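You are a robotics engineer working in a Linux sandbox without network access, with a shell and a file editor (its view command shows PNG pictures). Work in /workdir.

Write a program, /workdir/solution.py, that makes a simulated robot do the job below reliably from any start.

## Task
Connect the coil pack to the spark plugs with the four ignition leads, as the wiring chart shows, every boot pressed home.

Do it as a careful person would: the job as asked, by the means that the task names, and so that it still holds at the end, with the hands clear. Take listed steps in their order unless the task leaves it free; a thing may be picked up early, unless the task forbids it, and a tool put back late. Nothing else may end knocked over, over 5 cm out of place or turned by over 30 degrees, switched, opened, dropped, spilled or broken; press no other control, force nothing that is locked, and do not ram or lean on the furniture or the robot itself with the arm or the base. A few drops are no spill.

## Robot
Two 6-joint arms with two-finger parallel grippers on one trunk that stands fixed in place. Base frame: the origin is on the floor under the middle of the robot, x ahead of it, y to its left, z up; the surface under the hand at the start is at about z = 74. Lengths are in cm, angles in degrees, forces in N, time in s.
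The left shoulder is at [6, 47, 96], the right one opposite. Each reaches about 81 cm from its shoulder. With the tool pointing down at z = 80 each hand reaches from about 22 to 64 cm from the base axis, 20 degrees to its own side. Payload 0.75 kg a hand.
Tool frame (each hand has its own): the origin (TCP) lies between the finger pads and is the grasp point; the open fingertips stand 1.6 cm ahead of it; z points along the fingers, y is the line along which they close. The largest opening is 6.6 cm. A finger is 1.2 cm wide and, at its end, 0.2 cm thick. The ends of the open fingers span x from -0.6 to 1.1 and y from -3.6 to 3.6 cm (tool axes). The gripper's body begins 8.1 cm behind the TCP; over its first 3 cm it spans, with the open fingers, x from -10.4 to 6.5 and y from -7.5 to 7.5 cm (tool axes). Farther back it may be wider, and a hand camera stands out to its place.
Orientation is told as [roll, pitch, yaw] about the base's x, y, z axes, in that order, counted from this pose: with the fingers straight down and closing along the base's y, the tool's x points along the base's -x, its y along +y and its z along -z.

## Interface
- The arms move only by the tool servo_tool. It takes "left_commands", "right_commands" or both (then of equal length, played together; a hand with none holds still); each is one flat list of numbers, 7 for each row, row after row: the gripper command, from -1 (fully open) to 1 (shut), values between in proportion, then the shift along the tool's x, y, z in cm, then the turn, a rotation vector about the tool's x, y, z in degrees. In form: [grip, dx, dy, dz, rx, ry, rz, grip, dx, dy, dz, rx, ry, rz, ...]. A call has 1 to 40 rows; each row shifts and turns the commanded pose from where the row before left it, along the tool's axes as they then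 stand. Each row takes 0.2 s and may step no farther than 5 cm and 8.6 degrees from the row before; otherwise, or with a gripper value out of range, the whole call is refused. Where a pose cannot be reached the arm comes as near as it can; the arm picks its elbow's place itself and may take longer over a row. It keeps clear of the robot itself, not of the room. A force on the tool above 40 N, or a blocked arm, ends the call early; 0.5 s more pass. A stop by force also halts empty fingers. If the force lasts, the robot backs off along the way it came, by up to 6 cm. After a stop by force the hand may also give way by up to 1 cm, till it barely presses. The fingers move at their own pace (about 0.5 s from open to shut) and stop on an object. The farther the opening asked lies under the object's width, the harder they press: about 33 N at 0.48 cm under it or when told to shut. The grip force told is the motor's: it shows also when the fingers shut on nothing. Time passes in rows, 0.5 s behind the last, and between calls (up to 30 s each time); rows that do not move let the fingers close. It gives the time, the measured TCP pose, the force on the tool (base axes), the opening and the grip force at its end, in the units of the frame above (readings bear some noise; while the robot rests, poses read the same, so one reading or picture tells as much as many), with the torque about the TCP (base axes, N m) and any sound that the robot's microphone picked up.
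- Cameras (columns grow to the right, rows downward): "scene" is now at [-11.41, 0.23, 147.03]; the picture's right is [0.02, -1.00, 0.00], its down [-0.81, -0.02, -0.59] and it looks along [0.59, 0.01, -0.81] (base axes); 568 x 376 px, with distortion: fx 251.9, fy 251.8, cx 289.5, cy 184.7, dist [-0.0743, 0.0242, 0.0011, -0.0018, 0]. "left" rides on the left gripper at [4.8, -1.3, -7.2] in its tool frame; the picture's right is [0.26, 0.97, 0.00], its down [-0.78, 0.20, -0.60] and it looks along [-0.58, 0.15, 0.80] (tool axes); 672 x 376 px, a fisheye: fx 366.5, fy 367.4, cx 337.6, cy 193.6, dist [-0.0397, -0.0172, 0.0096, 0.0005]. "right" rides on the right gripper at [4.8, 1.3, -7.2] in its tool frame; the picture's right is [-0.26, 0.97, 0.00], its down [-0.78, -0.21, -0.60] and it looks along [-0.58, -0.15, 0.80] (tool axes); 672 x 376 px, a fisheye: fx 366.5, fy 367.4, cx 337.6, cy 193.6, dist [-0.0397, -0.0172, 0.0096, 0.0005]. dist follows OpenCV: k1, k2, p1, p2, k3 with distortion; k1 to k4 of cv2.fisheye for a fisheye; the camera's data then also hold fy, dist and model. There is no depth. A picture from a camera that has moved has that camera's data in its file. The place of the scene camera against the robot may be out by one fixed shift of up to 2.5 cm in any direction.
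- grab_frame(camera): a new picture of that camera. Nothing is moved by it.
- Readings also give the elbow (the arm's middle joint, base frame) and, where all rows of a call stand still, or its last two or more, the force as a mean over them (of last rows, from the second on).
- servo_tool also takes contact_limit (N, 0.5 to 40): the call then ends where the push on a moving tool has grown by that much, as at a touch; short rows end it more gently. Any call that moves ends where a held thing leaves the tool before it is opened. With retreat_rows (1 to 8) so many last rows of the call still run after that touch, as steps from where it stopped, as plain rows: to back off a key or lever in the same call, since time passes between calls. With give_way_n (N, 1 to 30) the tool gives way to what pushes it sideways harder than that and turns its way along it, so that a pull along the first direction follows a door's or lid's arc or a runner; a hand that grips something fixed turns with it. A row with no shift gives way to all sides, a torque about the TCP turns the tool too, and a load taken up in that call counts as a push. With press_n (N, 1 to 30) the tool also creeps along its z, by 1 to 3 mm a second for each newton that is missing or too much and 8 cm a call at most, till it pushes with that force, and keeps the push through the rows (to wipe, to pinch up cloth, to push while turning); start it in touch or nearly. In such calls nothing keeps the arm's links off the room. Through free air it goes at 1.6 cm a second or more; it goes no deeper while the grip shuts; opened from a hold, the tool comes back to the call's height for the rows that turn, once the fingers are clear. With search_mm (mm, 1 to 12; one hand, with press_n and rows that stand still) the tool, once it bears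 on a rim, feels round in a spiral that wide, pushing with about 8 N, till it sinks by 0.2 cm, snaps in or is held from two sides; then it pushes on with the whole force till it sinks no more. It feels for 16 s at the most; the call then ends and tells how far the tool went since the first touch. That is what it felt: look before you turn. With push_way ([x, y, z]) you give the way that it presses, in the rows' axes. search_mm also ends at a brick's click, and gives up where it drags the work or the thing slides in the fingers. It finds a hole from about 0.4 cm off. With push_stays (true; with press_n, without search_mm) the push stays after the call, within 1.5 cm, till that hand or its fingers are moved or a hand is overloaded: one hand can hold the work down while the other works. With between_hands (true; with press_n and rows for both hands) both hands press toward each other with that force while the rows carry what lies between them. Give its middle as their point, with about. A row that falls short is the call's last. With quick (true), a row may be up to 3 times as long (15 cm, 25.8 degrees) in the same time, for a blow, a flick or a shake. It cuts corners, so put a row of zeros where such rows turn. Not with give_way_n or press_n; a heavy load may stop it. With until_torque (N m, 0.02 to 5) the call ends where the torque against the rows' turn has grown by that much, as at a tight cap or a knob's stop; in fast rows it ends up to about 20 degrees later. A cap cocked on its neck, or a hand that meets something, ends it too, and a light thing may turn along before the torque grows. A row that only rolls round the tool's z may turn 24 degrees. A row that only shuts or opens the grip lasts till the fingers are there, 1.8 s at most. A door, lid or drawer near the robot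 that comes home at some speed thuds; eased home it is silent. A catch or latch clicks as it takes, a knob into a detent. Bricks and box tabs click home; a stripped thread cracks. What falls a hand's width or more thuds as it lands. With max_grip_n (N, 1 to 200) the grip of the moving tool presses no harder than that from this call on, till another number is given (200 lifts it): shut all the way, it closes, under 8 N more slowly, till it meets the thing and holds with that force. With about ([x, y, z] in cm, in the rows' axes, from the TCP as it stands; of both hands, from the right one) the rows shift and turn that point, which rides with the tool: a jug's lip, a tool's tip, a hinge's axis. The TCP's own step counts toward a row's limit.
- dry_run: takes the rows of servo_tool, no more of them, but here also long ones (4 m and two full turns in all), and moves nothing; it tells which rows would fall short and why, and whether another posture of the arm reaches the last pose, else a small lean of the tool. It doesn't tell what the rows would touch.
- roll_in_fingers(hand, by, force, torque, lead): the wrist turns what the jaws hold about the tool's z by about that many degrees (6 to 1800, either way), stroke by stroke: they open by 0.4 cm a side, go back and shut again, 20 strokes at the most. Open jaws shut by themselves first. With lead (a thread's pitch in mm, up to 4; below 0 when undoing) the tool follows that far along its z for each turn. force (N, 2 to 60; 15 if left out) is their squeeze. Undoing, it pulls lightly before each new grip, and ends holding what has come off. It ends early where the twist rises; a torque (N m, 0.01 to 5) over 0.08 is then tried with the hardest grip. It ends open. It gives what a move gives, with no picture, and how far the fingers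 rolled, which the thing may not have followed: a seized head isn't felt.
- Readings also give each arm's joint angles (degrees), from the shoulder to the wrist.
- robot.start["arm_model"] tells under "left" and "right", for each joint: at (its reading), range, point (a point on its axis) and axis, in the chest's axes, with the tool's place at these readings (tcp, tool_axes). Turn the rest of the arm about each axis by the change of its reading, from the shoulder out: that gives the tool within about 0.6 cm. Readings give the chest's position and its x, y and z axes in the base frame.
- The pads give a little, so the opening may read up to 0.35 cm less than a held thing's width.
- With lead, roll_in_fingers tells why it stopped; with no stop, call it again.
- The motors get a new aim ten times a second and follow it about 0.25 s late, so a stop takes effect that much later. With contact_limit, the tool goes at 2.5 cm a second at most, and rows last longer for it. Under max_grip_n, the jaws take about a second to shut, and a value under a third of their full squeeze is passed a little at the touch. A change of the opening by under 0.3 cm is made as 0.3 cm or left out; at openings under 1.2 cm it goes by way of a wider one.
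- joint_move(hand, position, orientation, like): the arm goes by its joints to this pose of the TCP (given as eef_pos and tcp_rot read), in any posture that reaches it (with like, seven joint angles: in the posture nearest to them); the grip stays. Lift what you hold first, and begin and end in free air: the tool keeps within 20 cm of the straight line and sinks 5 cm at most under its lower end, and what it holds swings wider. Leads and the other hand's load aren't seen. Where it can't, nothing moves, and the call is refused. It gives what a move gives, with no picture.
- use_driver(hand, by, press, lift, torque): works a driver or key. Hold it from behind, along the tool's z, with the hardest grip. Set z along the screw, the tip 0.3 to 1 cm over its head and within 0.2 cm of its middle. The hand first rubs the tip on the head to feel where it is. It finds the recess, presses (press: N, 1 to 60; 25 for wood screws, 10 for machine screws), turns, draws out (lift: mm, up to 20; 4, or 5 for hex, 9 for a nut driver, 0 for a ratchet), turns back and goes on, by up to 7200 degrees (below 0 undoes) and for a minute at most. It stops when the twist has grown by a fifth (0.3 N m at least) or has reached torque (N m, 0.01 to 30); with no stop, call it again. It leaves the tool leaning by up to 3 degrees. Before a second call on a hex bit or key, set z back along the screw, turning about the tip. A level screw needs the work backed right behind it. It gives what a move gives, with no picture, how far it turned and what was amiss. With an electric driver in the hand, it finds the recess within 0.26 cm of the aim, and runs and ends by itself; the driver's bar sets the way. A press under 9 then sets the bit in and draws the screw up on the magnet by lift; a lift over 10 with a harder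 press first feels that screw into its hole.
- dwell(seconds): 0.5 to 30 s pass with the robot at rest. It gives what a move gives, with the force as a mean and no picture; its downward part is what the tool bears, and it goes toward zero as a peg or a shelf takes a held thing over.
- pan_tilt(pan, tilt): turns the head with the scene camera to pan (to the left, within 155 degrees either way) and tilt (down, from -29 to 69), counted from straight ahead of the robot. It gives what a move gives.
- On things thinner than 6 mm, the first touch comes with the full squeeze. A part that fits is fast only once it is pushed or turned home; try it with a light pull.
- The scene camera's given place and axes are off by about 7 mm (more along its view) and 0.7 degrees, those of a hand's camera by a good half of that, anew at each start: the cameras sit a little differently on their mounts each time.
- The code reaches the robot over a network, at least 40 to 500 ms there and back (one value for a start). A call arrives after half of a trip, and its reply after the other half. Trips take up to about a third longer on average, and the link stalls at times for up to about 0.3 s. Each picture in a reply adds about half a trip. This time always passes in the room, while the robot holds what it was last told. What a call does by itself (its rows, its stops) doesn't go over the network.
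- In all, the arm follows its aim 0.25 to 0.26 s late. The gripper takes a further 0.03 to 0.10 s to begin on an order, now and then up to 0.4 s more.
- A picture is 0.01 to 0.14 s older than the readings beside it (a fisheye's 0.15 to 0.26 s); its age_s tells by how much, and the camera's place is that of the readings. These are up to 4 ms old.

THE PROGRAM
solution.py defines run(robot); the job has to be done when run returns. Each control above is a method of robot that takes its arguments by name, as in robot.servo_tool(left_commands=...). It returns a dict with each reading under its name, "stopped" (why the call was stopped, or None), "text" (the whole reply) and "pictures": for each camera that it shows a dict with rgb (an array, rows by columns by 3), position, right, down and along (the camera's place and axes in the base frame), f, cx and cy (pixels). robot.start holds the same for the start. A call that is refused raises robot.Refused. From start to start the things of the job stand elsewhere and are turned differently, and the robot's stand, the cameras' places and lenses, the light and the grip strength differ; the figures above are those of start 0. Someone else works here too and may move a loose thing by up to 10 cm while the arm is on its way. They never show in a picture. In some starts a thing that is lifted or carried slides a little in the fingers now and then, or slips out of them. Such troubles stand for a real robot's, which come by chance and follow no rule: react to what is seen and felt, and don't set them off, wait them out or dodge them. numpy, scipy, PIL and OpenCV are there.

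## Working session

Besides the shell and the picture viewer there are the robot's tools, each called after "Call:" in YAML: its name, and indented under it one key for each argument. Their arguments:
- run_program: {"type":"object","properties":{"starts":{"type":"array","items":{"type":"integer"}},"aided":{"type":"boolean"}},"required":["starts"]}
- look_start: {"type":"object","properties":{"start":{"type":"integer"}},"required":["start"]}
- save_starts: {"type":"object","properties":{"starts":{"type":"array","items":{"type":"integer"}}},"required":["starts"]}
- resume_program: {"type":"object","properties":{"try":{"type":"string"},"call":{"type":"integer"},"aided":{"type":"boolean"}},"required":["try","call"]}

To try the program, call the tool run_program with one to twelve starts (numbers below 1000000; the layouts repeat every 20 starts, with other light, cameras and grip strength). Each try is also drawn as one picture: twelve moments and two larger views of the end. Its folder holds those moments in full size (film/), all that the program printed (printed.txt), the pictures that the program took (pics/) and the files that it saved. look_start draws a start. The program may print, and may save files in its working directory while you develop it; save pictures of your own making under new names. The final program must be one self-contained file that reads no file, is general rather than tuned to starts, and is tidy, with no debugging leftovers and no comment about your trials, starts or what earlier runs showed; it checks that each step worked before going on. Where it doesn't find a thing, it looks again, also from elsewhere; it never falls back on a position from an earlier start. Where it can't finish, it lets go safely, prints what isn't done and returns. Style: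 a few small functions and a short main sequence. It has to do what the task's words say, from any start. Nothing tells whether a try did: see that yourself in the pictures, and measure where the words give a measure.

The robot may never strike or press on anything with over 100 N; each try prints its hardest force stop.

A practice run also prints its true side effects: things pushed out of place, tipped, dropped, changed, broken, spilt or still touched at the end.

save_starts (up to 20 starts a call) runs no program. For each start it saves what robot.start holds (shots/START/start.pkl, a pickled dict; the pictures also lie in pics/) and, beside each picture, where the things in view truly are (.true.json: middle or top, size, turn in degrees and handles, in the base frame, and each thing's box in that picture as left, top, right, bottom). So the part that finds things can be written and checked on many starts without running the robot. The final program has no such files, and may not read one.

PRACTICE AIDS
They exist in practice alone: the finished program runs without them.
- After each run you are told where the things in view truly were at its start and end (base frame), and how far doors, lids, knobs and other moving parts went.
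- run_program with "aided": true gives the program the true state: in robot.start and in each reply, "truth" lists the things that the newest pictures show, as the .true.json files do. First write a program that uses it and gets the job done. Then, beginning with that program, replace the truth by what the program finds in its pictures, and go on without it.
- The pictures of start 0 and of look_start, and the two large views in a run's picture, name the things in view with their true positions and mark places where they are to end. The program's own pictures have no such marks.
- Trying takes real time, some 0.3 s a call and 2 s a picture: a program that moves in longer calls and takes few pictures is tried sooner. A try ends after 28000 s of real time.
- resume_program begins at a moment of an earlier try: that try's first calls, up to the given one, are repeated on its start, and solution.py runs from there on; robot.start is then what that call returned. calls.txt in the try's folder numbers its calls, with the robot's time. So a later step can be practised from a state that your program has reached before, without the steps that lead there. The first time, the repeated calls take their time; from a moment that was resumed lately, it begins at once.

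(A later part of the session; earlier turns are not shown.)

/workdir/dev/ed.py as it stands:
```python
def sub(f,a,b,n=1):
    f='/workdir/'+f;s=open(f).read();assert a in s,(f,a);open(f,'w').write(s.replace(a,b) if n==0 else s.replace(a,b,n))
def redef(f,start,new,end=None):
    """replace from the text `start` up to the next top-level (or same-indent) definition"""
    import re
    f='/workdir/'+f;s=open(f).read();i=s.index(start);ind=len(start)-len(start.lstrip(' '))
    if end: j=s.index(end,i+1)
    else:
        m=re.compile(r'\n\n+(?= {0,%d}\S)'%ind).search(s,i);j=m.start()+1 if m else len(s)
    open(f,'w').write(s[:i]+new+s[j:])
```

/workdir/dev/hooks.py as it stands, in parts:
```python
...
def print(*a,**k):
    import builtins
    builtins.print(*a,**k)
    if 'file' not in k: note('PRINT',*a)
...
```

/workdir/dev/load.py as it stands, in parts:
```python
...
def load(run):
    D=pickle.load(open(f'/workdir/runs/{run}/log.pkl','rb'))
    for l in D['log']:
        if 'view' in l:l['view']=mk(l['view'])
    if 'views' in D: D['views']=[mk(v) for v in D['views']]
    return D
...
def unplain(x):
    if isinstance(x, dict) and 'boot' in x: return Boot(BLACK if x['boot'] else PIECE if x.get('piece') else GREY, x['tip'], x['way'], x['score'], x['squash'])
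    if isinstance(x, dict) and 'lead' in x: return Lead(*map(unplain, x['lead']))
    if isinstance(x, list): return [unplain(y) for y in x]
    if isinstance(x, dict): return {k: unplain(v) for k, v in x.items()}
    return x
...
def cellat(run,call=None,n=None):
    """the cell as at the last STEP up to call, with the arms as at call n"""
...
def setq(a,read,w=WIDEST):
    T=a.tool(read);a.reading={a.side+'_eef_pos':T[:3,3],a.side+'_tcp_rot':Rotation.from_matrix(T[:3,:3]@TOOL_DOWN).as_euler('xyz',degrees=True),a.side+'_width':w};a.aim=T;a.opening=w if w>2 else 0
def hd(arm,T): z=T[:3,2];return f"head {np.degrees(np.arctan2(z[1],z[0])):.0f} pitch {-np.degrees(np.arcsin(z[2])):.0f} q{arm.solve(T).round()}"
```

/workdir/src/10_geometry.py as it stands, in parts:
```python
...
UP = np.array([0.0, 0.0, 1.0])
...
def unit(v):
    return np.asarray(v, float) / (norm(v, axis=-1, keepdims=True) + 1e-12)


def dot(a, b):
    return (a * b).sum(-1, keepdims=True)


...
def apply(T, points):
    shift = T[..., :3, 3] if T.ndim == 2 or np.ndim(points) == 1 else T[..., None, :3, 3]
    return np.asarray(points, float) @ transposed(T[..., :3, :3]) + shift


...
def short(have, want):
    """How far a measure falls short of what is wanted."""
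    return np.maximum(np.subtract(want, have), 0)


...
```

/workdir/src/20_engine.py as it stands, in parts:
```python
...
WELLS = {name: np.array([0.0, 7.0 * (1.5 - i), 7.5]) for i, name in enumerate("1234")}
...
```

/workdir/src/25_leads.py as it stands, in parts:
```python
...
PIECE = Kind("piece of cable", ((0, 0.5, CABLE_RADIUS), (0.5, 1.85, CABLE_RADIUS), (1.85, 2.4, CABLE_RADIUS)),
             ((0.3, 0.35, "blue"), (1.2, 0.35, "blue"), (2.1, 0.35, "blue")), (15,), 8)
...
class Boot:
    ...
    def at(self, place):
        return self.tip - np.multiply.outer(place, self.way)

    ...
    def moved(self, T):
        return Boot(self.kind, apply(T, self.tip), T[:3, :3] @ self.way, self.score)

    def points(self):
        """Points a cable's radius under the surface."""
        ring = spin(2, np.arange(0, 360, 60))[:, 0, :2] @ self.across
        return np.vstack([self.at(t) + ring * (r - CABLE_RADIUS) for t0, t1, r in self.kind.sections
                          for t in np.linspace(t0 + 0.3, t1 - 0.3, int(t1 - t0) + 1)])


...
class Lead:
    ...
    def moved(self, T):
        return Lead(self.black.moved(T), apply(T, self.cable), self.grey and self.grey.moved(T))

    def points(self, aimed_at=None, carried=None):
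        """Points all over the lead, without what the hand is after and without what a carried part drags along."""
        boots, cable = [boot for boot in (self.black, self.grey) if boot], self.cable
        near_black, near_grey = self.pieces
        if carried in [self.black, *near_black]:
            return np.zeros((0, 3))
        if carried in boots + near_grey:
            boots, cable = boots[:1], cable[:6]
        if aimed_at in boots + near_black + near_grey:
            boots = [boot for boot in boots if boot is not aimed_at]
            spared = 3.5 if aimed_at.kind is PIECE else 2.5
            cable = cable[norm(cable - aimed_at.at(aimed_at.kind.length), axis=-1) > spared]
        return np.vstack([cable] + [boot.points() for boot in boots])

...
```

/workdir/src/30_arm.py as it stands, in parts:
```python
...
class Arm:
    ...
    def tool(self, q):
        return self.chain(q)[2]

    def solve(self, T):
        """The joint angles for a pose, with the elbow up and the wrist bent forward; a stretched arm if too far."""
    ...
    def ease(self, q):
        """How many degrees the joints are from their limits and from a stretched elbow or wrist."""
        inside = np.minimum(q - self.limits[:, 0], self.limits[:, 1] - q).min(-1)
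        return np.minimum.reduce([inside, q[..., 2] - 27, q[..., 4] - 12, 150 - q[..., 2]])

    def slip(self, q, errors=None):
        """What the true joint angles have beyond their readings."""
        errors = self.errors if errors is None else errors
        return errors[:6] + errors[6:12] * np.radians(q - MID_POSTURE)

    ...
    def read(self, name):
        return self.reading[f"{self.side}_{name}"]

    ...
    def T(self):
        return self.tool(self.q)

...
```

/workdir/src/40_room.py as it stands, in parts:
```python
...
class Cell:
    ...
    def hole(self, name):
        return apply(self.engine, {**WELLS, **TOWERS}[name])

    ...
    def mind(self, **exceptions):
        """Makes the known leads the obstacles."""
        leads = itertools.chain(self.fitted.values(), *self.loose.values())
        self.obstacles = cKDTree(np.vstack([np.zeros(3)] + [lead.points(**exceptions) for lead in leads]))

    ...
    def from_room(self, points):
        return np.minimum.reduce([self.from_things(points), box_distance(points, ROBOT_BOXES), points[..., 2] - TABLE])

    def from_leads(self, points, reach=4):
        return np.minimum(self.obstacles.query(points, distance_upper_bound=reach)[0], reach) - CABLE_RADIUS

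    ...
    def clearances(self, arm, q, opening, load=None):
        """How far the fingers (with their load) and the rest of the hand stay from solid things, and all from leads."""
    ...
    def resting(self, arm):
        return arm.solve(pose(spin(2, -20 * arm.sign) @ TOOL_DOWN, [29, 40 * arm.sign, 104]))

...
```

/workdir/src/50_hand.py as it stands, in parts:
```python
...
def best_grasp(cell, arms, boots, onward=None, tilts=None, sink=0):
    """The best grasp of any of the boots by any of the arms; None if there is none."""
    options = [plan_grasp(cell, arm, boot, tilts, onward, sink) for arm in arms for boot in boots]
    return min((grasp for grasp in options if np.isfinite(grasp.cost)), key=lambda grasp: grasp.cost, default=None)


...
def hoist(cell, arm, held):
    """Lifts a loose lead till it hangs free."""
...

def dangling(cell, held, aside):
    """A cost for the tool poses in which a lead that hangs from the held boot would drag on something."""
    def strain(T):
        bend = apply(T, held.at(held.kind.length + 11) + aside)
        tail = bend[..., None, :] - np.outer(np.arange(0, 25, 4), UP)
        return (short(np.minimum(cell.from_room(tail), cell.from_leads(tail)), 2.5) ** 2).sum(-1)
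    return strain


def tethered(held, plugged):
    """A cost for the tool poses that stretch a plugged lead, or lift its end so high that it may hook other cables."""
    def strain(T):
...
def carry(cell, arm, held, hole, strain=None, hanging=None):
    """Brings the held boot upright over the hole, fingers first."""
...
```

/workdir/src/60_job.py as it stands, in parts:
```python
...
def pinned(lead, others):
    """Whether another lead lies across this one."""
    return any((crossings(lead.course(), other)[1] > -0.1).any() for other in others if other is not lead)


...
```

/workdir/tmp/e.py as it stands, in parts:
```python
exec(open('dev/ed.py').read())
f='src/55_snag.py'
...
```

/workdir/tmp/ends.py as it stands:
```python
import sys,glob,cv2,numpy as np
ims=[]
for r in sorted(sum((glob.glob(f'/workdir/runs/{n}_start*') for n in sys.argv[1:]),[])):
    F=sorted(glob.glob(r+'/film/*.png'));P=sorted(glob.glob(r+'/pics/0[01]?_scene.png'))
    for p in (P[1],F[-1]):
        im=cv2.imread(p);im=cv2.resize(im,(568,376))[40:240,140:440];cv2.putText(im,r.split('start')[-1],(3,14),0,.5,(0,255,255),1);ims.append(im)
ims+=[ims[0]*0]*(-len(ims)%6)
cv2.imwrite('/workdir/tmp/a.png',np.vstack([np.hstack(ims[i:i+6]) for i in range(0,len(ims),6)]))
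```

```bash
cd /workdir && cat > tmp/roll.py <<'EOF'
exec(open('dev/load.py').read())
import re
def test(run,well):
    txt=open(f'runs/{run}/notes.txt').read()
    steps=[s for s in re.split(r'(?=#\d+ t\d+ c\d+ STEP)',txt) if f'STEP {well}' in s and 'pressed black' in s]
    if not steps: return
    call=int(steps[0][1:].split()[0]);cell,D=cellat(run,call)
    leads=unplain([l for l in D['log'] if l['tag']=='survey' and l['n']>call][0]['leads'])
    arm=cell.arms[int(WELLS[well][1]<0)];cell.loose[arm]=leads;cell.mind();hole=cell.hole(well)
    for a in cell.arms: setq(a,cell.resting(a))
    free=[l for l in leads if not pinned(l,leads)]
    g=best_grasp(cell,[arm],[l.black for l in free],partial(berth,hole=hole))
    lead=[l for l in leads if l.black is g.boot][0];leads.remove(lead);cell.mind();load=lead.moved(inv(g.T));held=g.held
    def go(path,**o): setq(arm,path[-1]-arm.slip(path[-1]),2.4);arm.opening=0;P.append(path)
    arm.follow=go;P=[];go([arm.solve(g.T)]);hoist(cell,arm,held)
    aside=load.cable[-1]-held.tip;aside=4.5*unit(aside-held.way*dot(aside,held.way))
    t=time.time();carry(cell,arm,held,hole,dangling(cell,held,aside),held.at(3)+aside);path=P[-2];T=arm.tool(path)
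    rise=(T[:,:3,:3]@aside)[:,2]/4.5;w=(T[:,:3,:3]@held.way)[:,2]
    ld=np.vstack([held.points()[::2],held.at(held.kind.length+np.arange(1,5))])
    print(run[:3],run[9:],well,len(path),'rise %.2f at dip %.2f'%(rise.max(),w[rise.argmax()]),'ease %.0f'%arm.ease(path).min(),'clear',cell.clearances(arm,path,0,ld).min(0),'drag %.1f'%dangling(cell,held,aside*[1,1,1])(T).max(),'top %.0f'%T[:,2,3].max(),hd(arm,T[-1]),'%.1fs'%(time.time()-t))
for well in sys.argv[1]:
  for run in ('058_start35','058_start25','058_start51','050_start26','050_start27','058_start34','050_start32','035_start9')[:int(sys.argv[2])]: test(run,well)
EOF
python tmp/roll.py 1 8
python - <<'EOF'
exec(open('dev/ed.py').read())
redef('src/50_hand.py','def dangling','''def dangling(cell, held, aside):
    """A cost for the tool poses in which a lead that hangs from the held boot would drag on something,
    or in which the side that it hangs on comes uppermost, so that it flops over and crosses itself."""
    def strain(T):
        root = held.at(held.kind.length + 11)
        bend = apply(T, root + aside)
        tail = bend[..., None, :] - np.outer(np.arange(0, 25, 4), UP)
        dragging = (short(np.minimum(cell.from_room(tail), cell.from_leads(tail)), 2.5) ** 2).sum(-1)
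        return dragging + short(0.7, (bend - apply(T, root))[..., 2]) ** 2
    return strain
''')
sub('src/25_leads.py','''            spared = 3.5 if aimed_at.kind is PIECE else 2.5
            cable = cable[norm(cable - aimed_at.at(aimed_at.kind.length), axis=-1) > spared]
''','''            nearest = norm(cable - aimed_at.at(aimed_at.kind.length), axis=-1).argmin()
            cable = cable[np.abs(np.arange(len(cable)) - nearest) > (3 if aimed_at.kind is PIECE else 2)]
''')
EOF
echo; python tmp/roll.py 1 8
```

```text
058 35 1 37 rise 0.59 at dip -0.61 ease 27 clear [ 4.6  13.24  3.65] drag 8.0 top 101 head -75 pitch 28 q[  19.   21.  112.   89.   47. -123.] 0.8s
058 25 1 51 rise 0.89 at dip -0.35 ease 34 clear [ 4.57 12.04  3.65] drag 7.4 top 101 head -70 pitch 22 q[  18.   27.  106.   99.   48. -129.] 0.7s
058 51 1 44 rise 0.80 at dip -0.49 ease 19 clear [ 4.56 13.72  3.65] drag 6.3 top 101 head -70 pitch 35 q[  31.   21.  107.   82.   31. -106.] 0.7s
050 26 1 48 rise 0.49 at dip -0.82 ease 30 clear [ 4.6  12.43  3.65] drag 7.8 top 102 head -75 pitch 22 q[  28.   20.  118.  109.   45. -137.] 0.7s
050 27 1 39 rise 0.47 at dip -0.68 ease 22 clear [ 4.53 13.18  3.65] drag 0.0 top 101 head -120 pitch 35 q[  13.   37.   79.   52.   88. -120.] 0.7s
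058 34 1 32 rise 0.60 at dip -0.58 ease 23 clear [ 4.56 11.54  3.65] drag 0.0 top 100 head -115 pitch 22 q[  16.   40.   81.   66.   86. -122.] 0.7s
050 32 1 39 rise 0.72 at dip -0.58 ease 32 clear [ 4.6  12.43  3.65] drag 7.6 top 101 head -75 pitch 22 q[  17.   28.  103.   93.   52. -126.] 0.7s
035 9 1 43 rise 0.68 at dip -0.55 ease 23 clear [ 4.62 13.27  3.65] drag 8.9 top 102 head -80 pitch 22 q[  21.   35.   91.   88.   52. -119.] 0.7s

058 35 1 37 rise 0.16 at dip -0.89 ease 27 clear [ 4.6  13.24  3.65] drag 8.0 top 104 head -75 pitch 28 q[  19.   21.  112.   89.   47. -123.] 0.8s
058 25 1 51 rise 0.14 at dip -0.72 ease 34 clear [ 4.57 12.04  3.65] drag 7.2 top 108 head -70 pitch 22 q[  18.   27.  106.   99.   48. -129.] 0.7s
058 51 1 46 rise 0.19 at dip -0.80 ease 19 clear [ 4.56 13.72  3.65] drag 6.3 top 101 head -70 pitch 35 q[  31.   21.  107.   82.   31. -106.] 0.7s
050 26 1 50 rise 0.16 at dip -0.76 ease 30 clear [ 4.6  12.43  3.65] drag 7.8 top 104 head -75 pitch 22 q[  28.   20.  118.  109.   45. -137.] 0.7s
050 27 1 39 rise 0.17 at dip -0.82 ease 22 clear [ 4.53 13.18  3.65] drag 0.0 top 101 head -120 pitch 35 q[  13.   37.   79.   52.   88. -120.] 0.8s
058 34 1 34 rise 0.17 at dip -0.66 ease 23 clear [ 4.56 11.59  3.65] drag 0.0 top 101 head -115 pitch 22 q[  16.   40.   81.   66.   86. -122.] 0.7s
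050 32 1 39 rise 0.18 at dip -0.74 ease 32 clear [ 4.6  12.43  3.65] drag 7.6 top 101 head -75 pitch 22 q[  17.   28.  103.   93.   52. -126.] 0.7s
035 9 1 43 rise 0.18 at dip -0.93 ease 15 clear [ 4.62 13.27  3.65] drag 8.9 top 104 head -80 pitch 22 q[  21.   35.   91.   88.   52. -119.] 0.8s
```

```bash
cd /workdir && python tmp/roll.py 234 4 && cat src/*.py > solution.py && python -c "import solution" && mkdir -p old/src10 && cp src/*.py old/src10/
```

```text
058 35 2 31 rise -0.00 at dip -1.00 ease 20 clear [ 4.5  11.29  3.65] drag 3.6 top 101 head -20 pitch 35 q[ 59.  22. 104. -80.  32. 104.] 0.8s
058 25 2 29 rise -0.00 at dip -1.00 ease 16 clear [ 4.5  11.29  3.65] drag 3.4 top 102 head -20 pitch 35 q[ 54.  26.  97. -77.  28.  96.] 0.7s
058 51 2 28 rise -0.00 at dip -1.00 ease 17 clear [ 4.5  11.34  3.65] drag 3.2 top 103 head -25 pitch 35 q[ 61.  28.  94. -74.  30.  95.] 0.8s
050 26 2 31 rise -0.00 at dip -1.00 ease 30 clear [ 4.5  10.08  3.65] drag 4.2 top 101 head -20 pitch 28 q[ 69.  27. 100. -88.  42. 116.] 0.7s
058 35 3 26 rise 0.01 at dip -1.00 ease 15 clear [4.5  9.36 3.65] drag 10.9 top 103 head 100 pitch 39 q[ 26.  39.  72.  56.  65. -97.] 0.8s
058 25 3 32 rise 0.01 at dip -1.00 ease 13 clear [ 4.5  10.86  3.65] drag 10.9 top 103 head 75 pitch 39 q[ 29.  32.  85.  60.  40. -87.] 0.8s
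058 51 3 44 rise -0.00 at dip -1.00 ease 11 clear [ 4.45 10.74  3.65] drag 11.6 top 101 head 95 pitch 35 q[  19.   30.   89.   63.   63. -109.] 0.8s
050 26 3 48 rise 0.01 at dip -1.00 ease 18 clear [ 4.5  11.23  3.65] drag 10.9 top 104 head 70 pitch 39 q[  31.   12.  117.   77.   30. -103.] 0.8s
058 35 4 42 rise 0.00 at dip -1.00 ease 22 clear [ 4.56 11.65  3.65] drag 0.0 top 101 head 65 pitch 22 q[  24.   19.  120.  115.   42. -140.] 0.8s
058 25 4 46 rise 0.00 at dip -1.00 ease 29 clear [ 4.56 11.64  3.65] drag 0.0 top 101 head 65 pitch 22 q[  21.   25.  109.  107.   42. -133.] 0.8s
058 51 4 31 rise -0.00 at dip -1.00 ease 22 clear [ 4.46 13.54  3.65] drag 6.4 top 101 head 110 pitch 35 q[  11.   38.   76.   55.   83. -115.] 0.8s
050 26 4 40 rise 0.00 at dip -1.00 ease 23 clear [ 4.53 13.45  3.65] drag 4.5 top 101 head 115 pitch 35 q[  13.   35.   81.   54.   84. -118.] 0.8s
```

Call:
run_program:
  starts: [110,111,112,113,114,115,116,117,118,119]

```text
start 110: the program ran to its end; ended at 1500 s after 673 calls; force stops 0; side effects: none; picture: runs/071_start110/film.png
truly, at the start (base frame, cm): blue ignition lead middle [35.0, 45.5, 74.6]; long black boot middle [21.5, 44.9, 75.3], turned -77.0 degrees; short grey boot middle [24.4, 40.6, 74.8], turned -77.0 degrees; blue ignition lead middle [36.9, 35.6, 74.6]; long black boot middle [23.4, 34.3, 75.3], turned -74.0 degrees; short grey boot middle [26.5, 30.2, 74.8], turned -74.0 degrees; blue ignition lead middle [36.5, -17.2, 74.6]; long black boot middle [22.9, -16.3, 75.3], turned -84.0 degrees; short grey boot middle [25.3, -20.9, 74.8], turned -84.0 degrees; blue ignition lead middle [39.9, -29.8, 74.6]; long black boot middle [26.7, -26.6, 75.3], turned -93.0 degrees; short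 grey boot middle [28.3, -31.5, 74.8], turned -94.0 degrees; wiring chart middle [68.2, 18.7, 87.3], turned -90.0 degrees
truly, at the end (base frame, cm): blue ignition lead middle [36.2, 4.8, 92.2]; long black boot middle [43.0, 8.5, 80.2], turned -102.0 degrees; short grey boot middle [30.5, -0.4, 80.8], turned -111.0 degrees; blue ignition lead middle [36.5, 11.5, 91.9]; long black boot middle [43.0, 15.5, 80.2], turned 150.0 degrees; short grey boot middle [30.5, 6.8, 80.8], turned 83.0 degrees; blue ignition lead middle [35.7, 2.5, 90.6]; long black boot middle [43.0, -5.5, 80.2], turned 5.0 degrees; short grey boot middle [30.5, 10.4, 80.8], turned -99.0 degrees; blue ignition lead middle [36.5, 4.3, 91.6]; long black boot middle [43.0, 1.5, 80.2], turned 13.0 degrees; short grey boot middle [30.5, 3.2, 80.8], turned 31.0 degrees

start 111: the program ran to its end; ended at 1525 s after 698 calls; force stops 0; side effects: none; picture: runs/071_start111/film.png
truly, at the start (base frame, cm): blue ignition lead middle [52.4, 25.8, 74.6]; long black boot middle [40.3, 31.9, 75.3], turned -107.0 degrees; short grey boot middle [40.8, 26.8, 74.8], turned -107.0 degrees; blue ignition lead middle [39.3, 21.8, 74.6]; long black boot middle [25.7, 21.0, 75.3], turned -74.0 degrees; short grey boot middle [28.8, 16.9, 74.8], turned -74.0 degrees; blue ignition lead middle [53.6, -37.7, 74.6]; long black boot middle [42.4, -29.9, 75.3], turned -114.0 degrees; short grey boot middle [42.1, -35.3, 75.1], turned -114.0 degrees; blue ignition lead middle [42.5, -36.5, 74.6]; long black boot middle [29.3, -39.5, 75.3], turned -67.0 degrees; short grey boot middle [32.9, -43.2, 74.8], turned -67.0 degrees
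truly, at the end (base frame, cm): blue ignition lead middle [41.6, -4.5, 92.1]; long black boot middle [48.0, -1.5, 80.2], turned -108.0 degrees; short grey boot middle [35.5, -10.4, 80.8], turned -100.0 degrees; blue ignition lead middle [42.0, 0.5, 92.4]; long black boot middle [48.0, 5.5, 80.2], turned -164.0 degrees; short grey boot middle [35.5, -3.2, 80.8], turned 167.0 degrees; blue ignition lead middle [40.6, -6.3, 91.2]; long black boot middle [48.0, -8.5, 80.2], turned 21.0 degrees; short grey boot middle [35.5, -6.8, 80.8], turned -101.0 degrees; blue ignition lead middle [41.0, -7.1, 90.7]; long black boot middle [48.0, -15.5, 80.2], turned 22.0 degrees; short grey boot middle [35.5, 0.4, 80.8], turned -89.0 degrees

start 112: the program ran to its end; ended at 1424 s after 698 calls; force stops 0; side effects: none; picture: runs/071_start112/film.png
truly, at the start (base frame, cm): blue ignition lead middle [50.2, 35.9, 74.6]; long black boot middle [36.8, 38.3, 75.3], turned -90.0 degrees; short grey boot middle [38.7, 33.5, 74.8], turned -90.0 degrees; blue ignition lead middle [44.7, 28.6, 74.6]; long black boot middle [31.2, 28.4, 75.3], turned -79.0 degrees; short grey boot middle [33.9, 24.1, 74.8], turned -79.0 degrees; blue ignition lead middle [43.6, -30.9, 74.6]; long black boot middle [32.8, -22.6, 75.3], turned -118.0 degrees; short grey boot middle [32.3, -27.7, 74.8], turned -118.0 degrees; blue ignition lead middle [46.5, -41.1, 74.6]; long black boot middle [33.7, -36.6, 75.3], turned -99.0 degrees; short grey boot middle [34.8, -41.7, 74.8], turned -99.0 degrees
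truly, at the end (base frame, cm): blue ignition lead middle [46.4, 0.1, 92.2]; long black boot middle [53.0, 3.5, 80.2], turned -110.0 degrees; short grey boot middle [40.5, -5.4, 80.8], turned -108.0 degrees; blue ignition lead middle [46.9, 6.0, 92.3]; long black boot middle [53.0, 10.5, 80.2], turned -156.0 degrees; short grey boot middle [40.5, 1.8, 80.8], turned 128.0 degrees; blue ignition lead middle [46.0, -1.4, 92.0]; long black boot middle [53.0, -3.5, 80.2], turned -21.0 degrees; short grey boot middle [40.5, -1.8, 80.8], turned -114.0 degrees; blue ignition lead middle [45.9, -2.6, 91.0]; long black boot middle [53.0, -10.5, 80.2], turned -32.0 degrees; short grey boot middle [40.5, 5.4, 80.8], turned -112.0 degrees

start 113: the program ran to its end; ended at 2317 s after 1108 calls; force stops 1, the hardest at 40 N; side effects: none; picture: runs/071_start113/film.png
truly, at the start (base frame, cm): blue ignition lead middle [54.7, 50.9, 74.6]; long black boot middle [41.5, 47.7, 75.3], turned -66.0 degrees; short grey boot middle [45.1, 44.1, 74.8], turned -67.0 degrees; blue ignition lead middle [56.5, 29.2, 74.8]; long black boot middle [43.2, 31.1, 75.3], turned -86.0 degrees; short grey boot middle [45.0, 26.3, 74.8], turned -88.0 degrees; blue ignition lead middle [43.3, -21.7, 74.6]; long black boot middle [29.9, -19.6, 75.3], turned -89.0 degrees; short grey boot middle [31.9, -24.4, 74.8], turned -89.0 degrees; blue ignition lead middle [56.0, -36.8, 74.6]; long black boot middle [44.4, -29.7, 75.3], turned -111.0 degrees; short grey boot middle [44.5, -34.9, 74.8], turned -112.0 degrees; wiring chart middle [70.0, 8.8, 87.4], turned -90.0 degrees
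truly, at the end (base frame, cm): blue ignition lead middle [41.2, 5.3, 91.8]; long black boot middle [48.0, 8.5, 80.2], turned -72.0 degrees; short grey boot middle [35.5, -0.4, 80.8], turned -60.0 degrees; blue ignition lead middle [41.9, 10.8, 92.3]; long black boot middle [48.0, 15.5, 80.2], turned -164.0 degrees; short grey boot middle [35.5, 6.8, 80.8], turned 122.0 degrees; blue ignition lead middle [41.0, 4.1, 91.8]; long black boot middle [48.0, 1.5, 80.2], turned -13.0 degrees; short grey boot middle [35.5, 3.2, 80.8], turned -105.0 degrees; blue ignition lead middle [41.1, 2.6, 91.0]; long black boot middle [48.0, -5.5, 80.2], turned -25.0 degrees; short grey boot middle [35.5, 10.3, 80.8], turned -114.0 degrees

start 114: the program ran to its end; ended at 1530 s after 727 calls; force stops 0; side effects: none; picture: runs/071_start114/film.png
truly, at the start (base frame, cm): blue ignition lead middle [34.9, 29.1, 74.6]; long black boot middle [25.2, 38.6, 75.3], turned -124.0 degrees; short grey boot middle [24.1, 33.5, 74.8], turned -124.0 degrees; blue ignition lead middle [34.4, 20.9, 74.7]; long black boot middle [22.9, 26.9, 75.3], turned -116.0 degrees; short grey boot middle [22.5, 21.8, 74.8], turned -116.0 degrees; blue ignition lead middle [37.1, -22.0, 74.6]; long black boot middle [23.6, -21.2, 75.3], turned -83.0 degrees; short grey boot middle [26.1, -25.7, 74.8], turned -83.0 degrees; blue ignition lead middle [39.1, -31.9, 74.6]; long black boot middle [25.5, -31.5, 75.3], turned -81.0 degrees; short grey boot middle [28.1, -36.0, 74.8], turned -82.0 degrees; wiring chart middle [65.8, -10.9, 87.3], turned -94.0 degrees
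truly, at the end (base frame, cm): blue ignition lead middle [37.0, 5.5, 92.2]; long black boot middle [43.0, 10.5, 80.2], turned 151.0 degrees; short grey boot middle [30.5, 1.8, 80.8], turned 139.0 degrees; blue ignition lead middle [36.9, 0.4, 91.8]; long black boot middle [43.0, 3.5, 80.2], turned -101.0 degrees; short grey boot middle [30.5, -5.4, 80.8], turned -110.0 degrees; blue ignition lead middle [36.5, -2.0, 90.9]; long black boot middle [43.0, -10.5, 80.2], turned 12.0 degrees; short grey boot middle [30.5, 5.4, 80.8], turned -103.0 degrees; blue ignition lead middle [36.1, -0.4, 91.7]; long black boot middle [43.0, -3.5, 80.2], turned 17.0 degrees; short grey boot middle [30.5, -1.8, 80.8], turned 40.0 degrees

start 115: the program ran to its end; ended at 1654 s after 700 calls; force stops 0; side effects: none; picture: runs/071_start115/film.png
truly, at the start (base frame, cm): blue ignition lead middle [45.7, 38.1, 74.6]; long black boot middle [32.8, 42.4, 75.3], turned -98.0 degrees; short grey boot middle [34.0, 37.4, 74.8], turned -98.0 degrees; blue ignition lead middle [39.5, 21.5, 74.5]; long black boot middle [28.3, 28.4, 75.3], turned -118.0 degrees; short grey boot middle [27.7, 23.3, 74.8], turned -118.0 degrees; blue ignition lead middle [55.5, -20.5, 74.6]; long black boot middle [42.0, -22.4, 75.3], turned -70.0 degrees; short grey boot middle [45.4, -26.2, 74.8], turned -70.0 degrees; blue ignition lead middle [46.9, -29.9, 74.6]; long black boot middle [34.1, -34.7, 75.3], turned -56.0 degrees; short grey boot middle [38.3, -37.6, 74.8], turned -56.0 degrees; wiring chart middle [71.1, 6.2, 87.3], turned -99.0 degrees
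truly, at the end (base frame, cm): blue ignition lead middle [41.9, 5.9, 92.3]; long black boot middle [48.0, 10.5, 80.2], turned -161.0 degrees; short grey boot middle [35.5, 1.8, 80.8], turned 133.0 degrees; blue ignition lead middle [41.4, 0.9, 92.0]; long black boot middle [48.0, 3.5, 80.2], turned -111.0 degrees; short grey boot middle [35.5, -5.4, 80.8], turned -105.0 degrees; blue ignition lead middle [41.3, -2.2, 91.0]; long black boot middle [48.0, -10.5, 80.2], turned -35.0 degrees; short grey boot middle [35.5, 5.4, 80.8], turned -130.0 degrees; blue ignition lead middle [40.7, -1.0, 91.4]; long black boot middle [48.0, -3.5, 80.2], turned 11.0 degrees; short grey boot middle [35.5, -1.8, 80.8], turned -95.0 degrees

start 116: the program ran to its end; ended at 1442 s after 743 calls; force stops 0; side effects: none; picture: runs/071_start116/film.png
truly, at the start (base frame, cm): blue ignition lead middle [36.7, 43.5, 74.6]; long black boot middle [23.3, 41.4, 75.3], turned -71.0 degrees; short grey boot middle [26.6, 37.5, 74.8], turned -71.0 degrees; blue ignition lead middle [44.5, 25.7, 74.5]; long black boot middle [32.7, 31.3, 75.3], turned -113.0 degrees; short grey boot middle [32.5, 26.1, 74.8], turned -113.0 degrees; blue ignition lead middle [42.4, -18.2, 74.6]; long black boot middle [28.9, -16.9, 75.3], turned -85.0 degrees; short grey boot middle [31.2, -21.5, 74.8], turned -85.0 degrees; blue ignition lead middle [38.0, -38.0, 74.6]; long black boot middle [29.2, -27.7, 75.3], turned -129.0 degrees; short grey boot middle [27.6, -32.6, 74.8], turned -129.0 degrees; wiring chart middle [70.4, 8.3, 87.3], turned -93.0 degrees
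truly, at the end (base frame, cm): blue ignition lead middle [36.6, 11.3, 92.0]; long black boot middle [43.0, 15.5, 80.2], turned 143.0 degrees; short grey boot middle [30.5, 6.8, 80.8], turned 85.0 degrees; blue ignition lead middle [36.2, 5.3, 91.9]; long black boot middle [43.0, 8.5, 80.2], turned -72.0 degrees; short grey boot middle [30.5, -0.4, 80.8], turned -64.0 degrees; blue ignition lead middle [36.4, 2.9, 90.8]; long black boot middle [43.0, -5.5, 80.2], turned 10.0 degrees; short grey boot middle [30.5, 10.4, 80.8], turned -94.0 degrees; blue ignition lead middle [36.0, 4.8, 91.6]; long black boot middle [43.0, 1.5, 80.2], turned 17.0 degrees; short grey boot middle [30.5, 3.2, 80.8], turned 47.0 degrees
Setback: the short grey boot is not in sight

start 117: the program ran to its end; ended at 1569 s after 736 calls; force stops 0; side effects: none; picture: runs/071_start117/film.png
truly, at the start (base frame, cm): blue ignition lead middle [57.1, 37.3, 75.1]; long black boot middle [43.8, 39.5, 75.3], turned 70.0 degrees; short grey boot middle [46.7, 42.6, 75.0], turned 75.0 degrees; blue ignition lead middle [55.8, 30.9, 74.6]; long black boot middle [43.0, 25.9, 75.3], turned -58.0 degrees; short grey boot middle [47.8, 22.2, 74.8], turned -56.0 degrees; blue ignition lead middle [43.8, -26.7, 74.6]; long black boot middle [30.6, -23.5, 75.3], turned -94.0 degrees; short grey boot middle [32.2, -28.4, 74.8], turned -94.0 degrees; blue ignition lead middle [56.5, -32.1, 74.6]; long black boot middle [43.1, -34.2, 75.3], turned -71.0 degrees; short grey boot middle [46.4, -38.1, 74.8], turned -71.0 degrees
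truly, at the end (base frame, cm): blue ignition lead middle [46.1, -0.9, 90.8]; long black boot middle [53.0, 3.5, 80.2], turned 68.0 degrees; short grey boot middle [40.5, -5.4, 80.8], turned 106.0 degrees; blue ignition lead middle [47.0, 6.0, 92.3]; long black boot middle [53.0, 10.5, 80.2], turned -159.0 degrees; short grey boot middle [40.5, 1.8, 80.8], turned 129.0 degrees; blue ignition lead middle [46.1, -0.2, 91.4]; long black boot middle [53.0, -3.5, 80.2], turned -10.0 degrees; short grey boot middle [40.5, -1.8, 80.8], turned -97.0 degrees; blue ignition lead middle [46.6, -1.7, 91.2]; long black boot middle [53.0, -10.5, 80.2], turned -16.0 degrees; short grey boot middle [40.5, 5.3, 80.8], turned -105.0 degrees

start 118: the program ran to its end; ended at 1742 s after 800 calls; force stops 0; side effects: none; picture: runs/071_start118/film.png
truly, at the start (base frame, cm): blue ignition lead middle [49.3, 40.8, 74.6]; long black boot middle [36.1, 37.3, 75.3], turned -65.0 degrees; short grey boot middle [39.9, 33.8, 74.8], turned -65.0 degrees; blue ignition lead middle [39.0, 20.4, 74.6]; long black boot middle [25.7, 23.3, 75.3], turned -92.0 degrees; short grey boot middle [27.4, 18.4, 74.8], turned -92.0 degrees; blue ignition lead middle [41.6, -30.0, 74.6]; long black boot middle [28.9, -25.5, 75.3], turned -98.0 degrees; short grey boot middle [29.7, -30.6, 74.8], turned -100.0 degrees; blue ignition lead middle [49.7, -35.6, 75.1]; long black boot middle [37.2, -40.2, 75.3], turned 104.0 degrees; short grey boot middle [41.0, -42.2, 74.9], turned 136.0 degrees
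truly, at the end (base frame, cm): blue ignition lead middle [41.7, 0.7, 92.3]; long black boot middle [48.0, 5.5, 80.2], turned -176.0 degrees; short grey boot middle [35.5, -3.2, 80.8], turned 133.0 degrees; blue ignition lead middle [41.5, -5.3, 92.4]; long black boot middle [48.0, -1.5, 80.2], turned -121.0 degrees; short grey boot middle [35.5, -10.4, 80.8], turned -112.0 degrees; blue ignition lead middle [40.8, -6.9, 91.8]; long black boot middle [48.0, -8.5, 80.2], turned 5.0 degrees; short grey boot middle [35.5, -6.8, 80.8], turned -116.0 degrees; blue ignition lead middle [40.6, -8.3, 91.8]; long black boot middle [48.0, -15.5, 80.2], turned 173.0 degrees; short grey boot middle [35.5, 0.4, 80.8], turned 145.0 degrees

start 119: the program ran to its end; ended at 1629 s after 754 calls; force stops 0; side effects: none; picture: runs/071_start119/film.png
truly, at the start (base frame, cm): blue ignition lead middle [33.6, 38.1, 74.5]; long black boot middle [21.7, 44.0, 75.3], turned -112.0 degrees; short grey boot middle [21.7, 38.8, 74.8], turned -111.0 degrees; blue ignition lead middle [40.4, 26.8, 74.5]; long black boot middle [30.0, 34.7, 75.3], turned -125.0 degrees; short grey boot middle [28.8, 29.7, 74.8], turned -125.0 degrees; blue ignition lead middle [49.6, -16.6, 74.6]; long black boot middle [36.3, -20.2, 75.3], turned -54.0 degrees; short grey boot middle [40.6, -23.0, 74.8], turned -54.0 degrees; blue ignition lead middle [35.7, -26.7, 74.6]; long black boot middle [22.1, -25.2, 75.3], turned -81.0 degrees; short grey boot middle [24.7, -29.6, 74.8], turned -81.0 degrees; wiring chart middle [62.1, 7.9, 87.3], turned -89.0 degrees
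truly, at the end (base frame, cm): blue ignition lead middle [36.0, 4.8, 92.0]; long black boot middle [43.0, 8.5, 80.2], turned -61.0 degrees; short grey boot middle [30.5, -0.4, 80.8], turned -61.0 degrees; blue ignition lead middle [36.9, 9.8, 91.7]; long black boot middle [43.0, 15.5, 80.2], turned 160.0 degrees; short grey boot middle [30.5, 6.8, 80.8], turned 80.0 degrees; blue ignition lead middle [38.2, 4.2, 91.0]; long black boot middle [43.0, -5.5, 80.2], turned 9.0 degrees; short grey boot middle [30.5, 10.4, 80.8], turned 13.0 degrees; blue ignition lead middle [36.3, 4.3, 91.7]; long black boot middle [43.0, 1.5, 80.2], turned 18.0 degrees; short grey boot middle [30.5, 3.2, 80.8], turned 39.0 degrees
```

```bash
cd /workdir && python - <<'EOF'
# true end places (black x,y,z ; grey x,y,z) as told after the runs
R={110:[(43,8.5,80.2,30.5,-.4,80.8),(43,15.5,80.2,30.5,6.8,80.8),(43,-5.5,80.2,30.5,10.4,80.8),(43,1.5,80.2,30.5,3.2,80.8)],
111:[(48,-1.5,80.2,35.5,-10.4,80.8),(48,5.5,80.2,35.5,-3.2,80.8),(48,-8.5,80.2,35.5,-6.8,80.8),(48,-15.5,80.2,35.5,.4,80.8)],
112:[(53,3.5,80.2,40.5,-5.4,80.8),(53,10.5,80.2,40.5,1.8,80.8),(53,-3.5,80.2,40.5,-1.8,80.8),(53,-10.5,80.2,40.5,5.4,80.8)],
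113:[(48,8.5,80.2,35.5,-.4,80.8),(48,15.5,80.2,35.5,6.8,80.8),(48,1.5,80.2,35.5,3.2,80.8),(48,-5.5,80.2,35.5,10.3,80.8)],
114:[(43,10.5,80.2,30.5,1.8,80.8),(43,3.5,80.2,30.5,-5.4,80.8),(43,-10.5,80.2,30.5,5.4,80.8),(43,-3.5,80.2,30.5,-1.8,80.8)],
115:[(48,10.5,80.2,35.5,1.8,80.8),(48,3.5,80.2,35.5,-5.4,80.8),(48,-10.5,80.2,35.5,5.4,80.8),(48,-3.5,80.2,35.5,-1.8,80.8)],
116:[(43,15.5,80.2,30.5,6.8,80.8),(43,8.5,80.2,30.5,-.4,80.8),(43,-5.5,80.2,30.5,10.4,80.8),(43,1.5,80.2,30.5,3.2,80.8)],
117:[(53,3.5,80.2,40.5,-5.4,80.8),(53,10.5,80.2,40.5,1.8,80.8),(53,-3.5,80.2,40.5,-1.8,80.8),(53,-10.5,80.2,40.5,5.3,80.8)],
118:[(48,5.5,80.2,35.5,-3.2,80.8),(48,-1.5,80.2,35.5,-10.4,80.8),(48,-8.5,80.2,35.5,-6.8,80.8),(48,-15.5,80.2,35.5,.4,80.8)],
119:[(43,8.5,80.2,30.5,-.4,80.8),(43,15.5,80.2,30.5,6.8,80.8),(43,-5.5,80.2,30.5,10.4,80.8),(43,1.5,80.2,30.5,3.2,80.8)]}
for s,L in R.items():
    y=sum(l[1] for l in L)/4
    print(s,sorted(('1234'[round(1.5-(l[1]-y)/7)],'ABCD'[round(1.5-(l[4]-y)/3.6)]) for l in L))
EOF
python tmp/ends.py 071; cmp solution.py runs/071_start119/solution.py && echo same; grep -v 'servo_tool\|grab_frame' runs/071_start113/calls.txt | sed 's/ s joint_move//; s/ s dwell/d/' | tr '\n' ';'
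```

```text
110 [('1', 'B'), ('2', 'D'), ('3', 'C'), ('4', 'A')]
111 [('1', 'B'), ('2', 'D'), ('3', 'C'), ('4', 'A')]
112 [('1', 'B'), ('2', 'D'), ('3', 'C'), ('4', 'A')]
113 [('1', 'B'), ('2', 'D'), ('3', 'C'), ('4', 'A')]
114 [('1', 'B'), ('2', 'D'), ('3', 'C'), ('4', 'A')]
115 [('1', 'B'), ('2', 'D'), ('3', 'C'), ('4', 'A')]
116 [('1', 'B'), ('2', 'D'), ('3', 'C'), ('4', 'A')]
117 [('1', 'B'), ('2', 'D'), ('3', 'C'), ('4', 'A')]
118 [('1', 'B'), ('2', 'D'), ('3', 'C'), ('4', 'A')]
119 [('1', 'B'), ('2', 'D'), ('3', 'C'), ('4', 'A')]
same
1 1.0;3 4.2;5 8.8 s pan_tilt;129 244.6d;134 253.9d;140 263.2d;146 272.8d;152 286.7d;158 300.2d;164 308.7d;169 321.2d;173 332.9d;175 342.8d;178 353.3d;181 363.9d;184 374.5d;185 375.5;262 524.5d;268 533.1d;274 541.9d;280 550.6d;285 558.4d;288 564.2d;290 573.9d;293 584.5d;296 595.1d;298 604.7d;301 615.3d;304 625.8d;305 626.7;381 778.3d;387 787.0d;393 795.8d;399 804.5d;405 818.0d;408 823.7d;410 825.9d;415 838.3d;420 850.8d;425 863.4d;430 876.0d;432 885.6d;433 886.5;475 992.0;537 1133.9;611 1256.9;698 1438.3;769 1574.1;855 1754.0;921 1898.1;992 2068.0;1084 2253.2;1105 2314.2;1106 2315.1;1107 2316.0;1108 2316.9;
```

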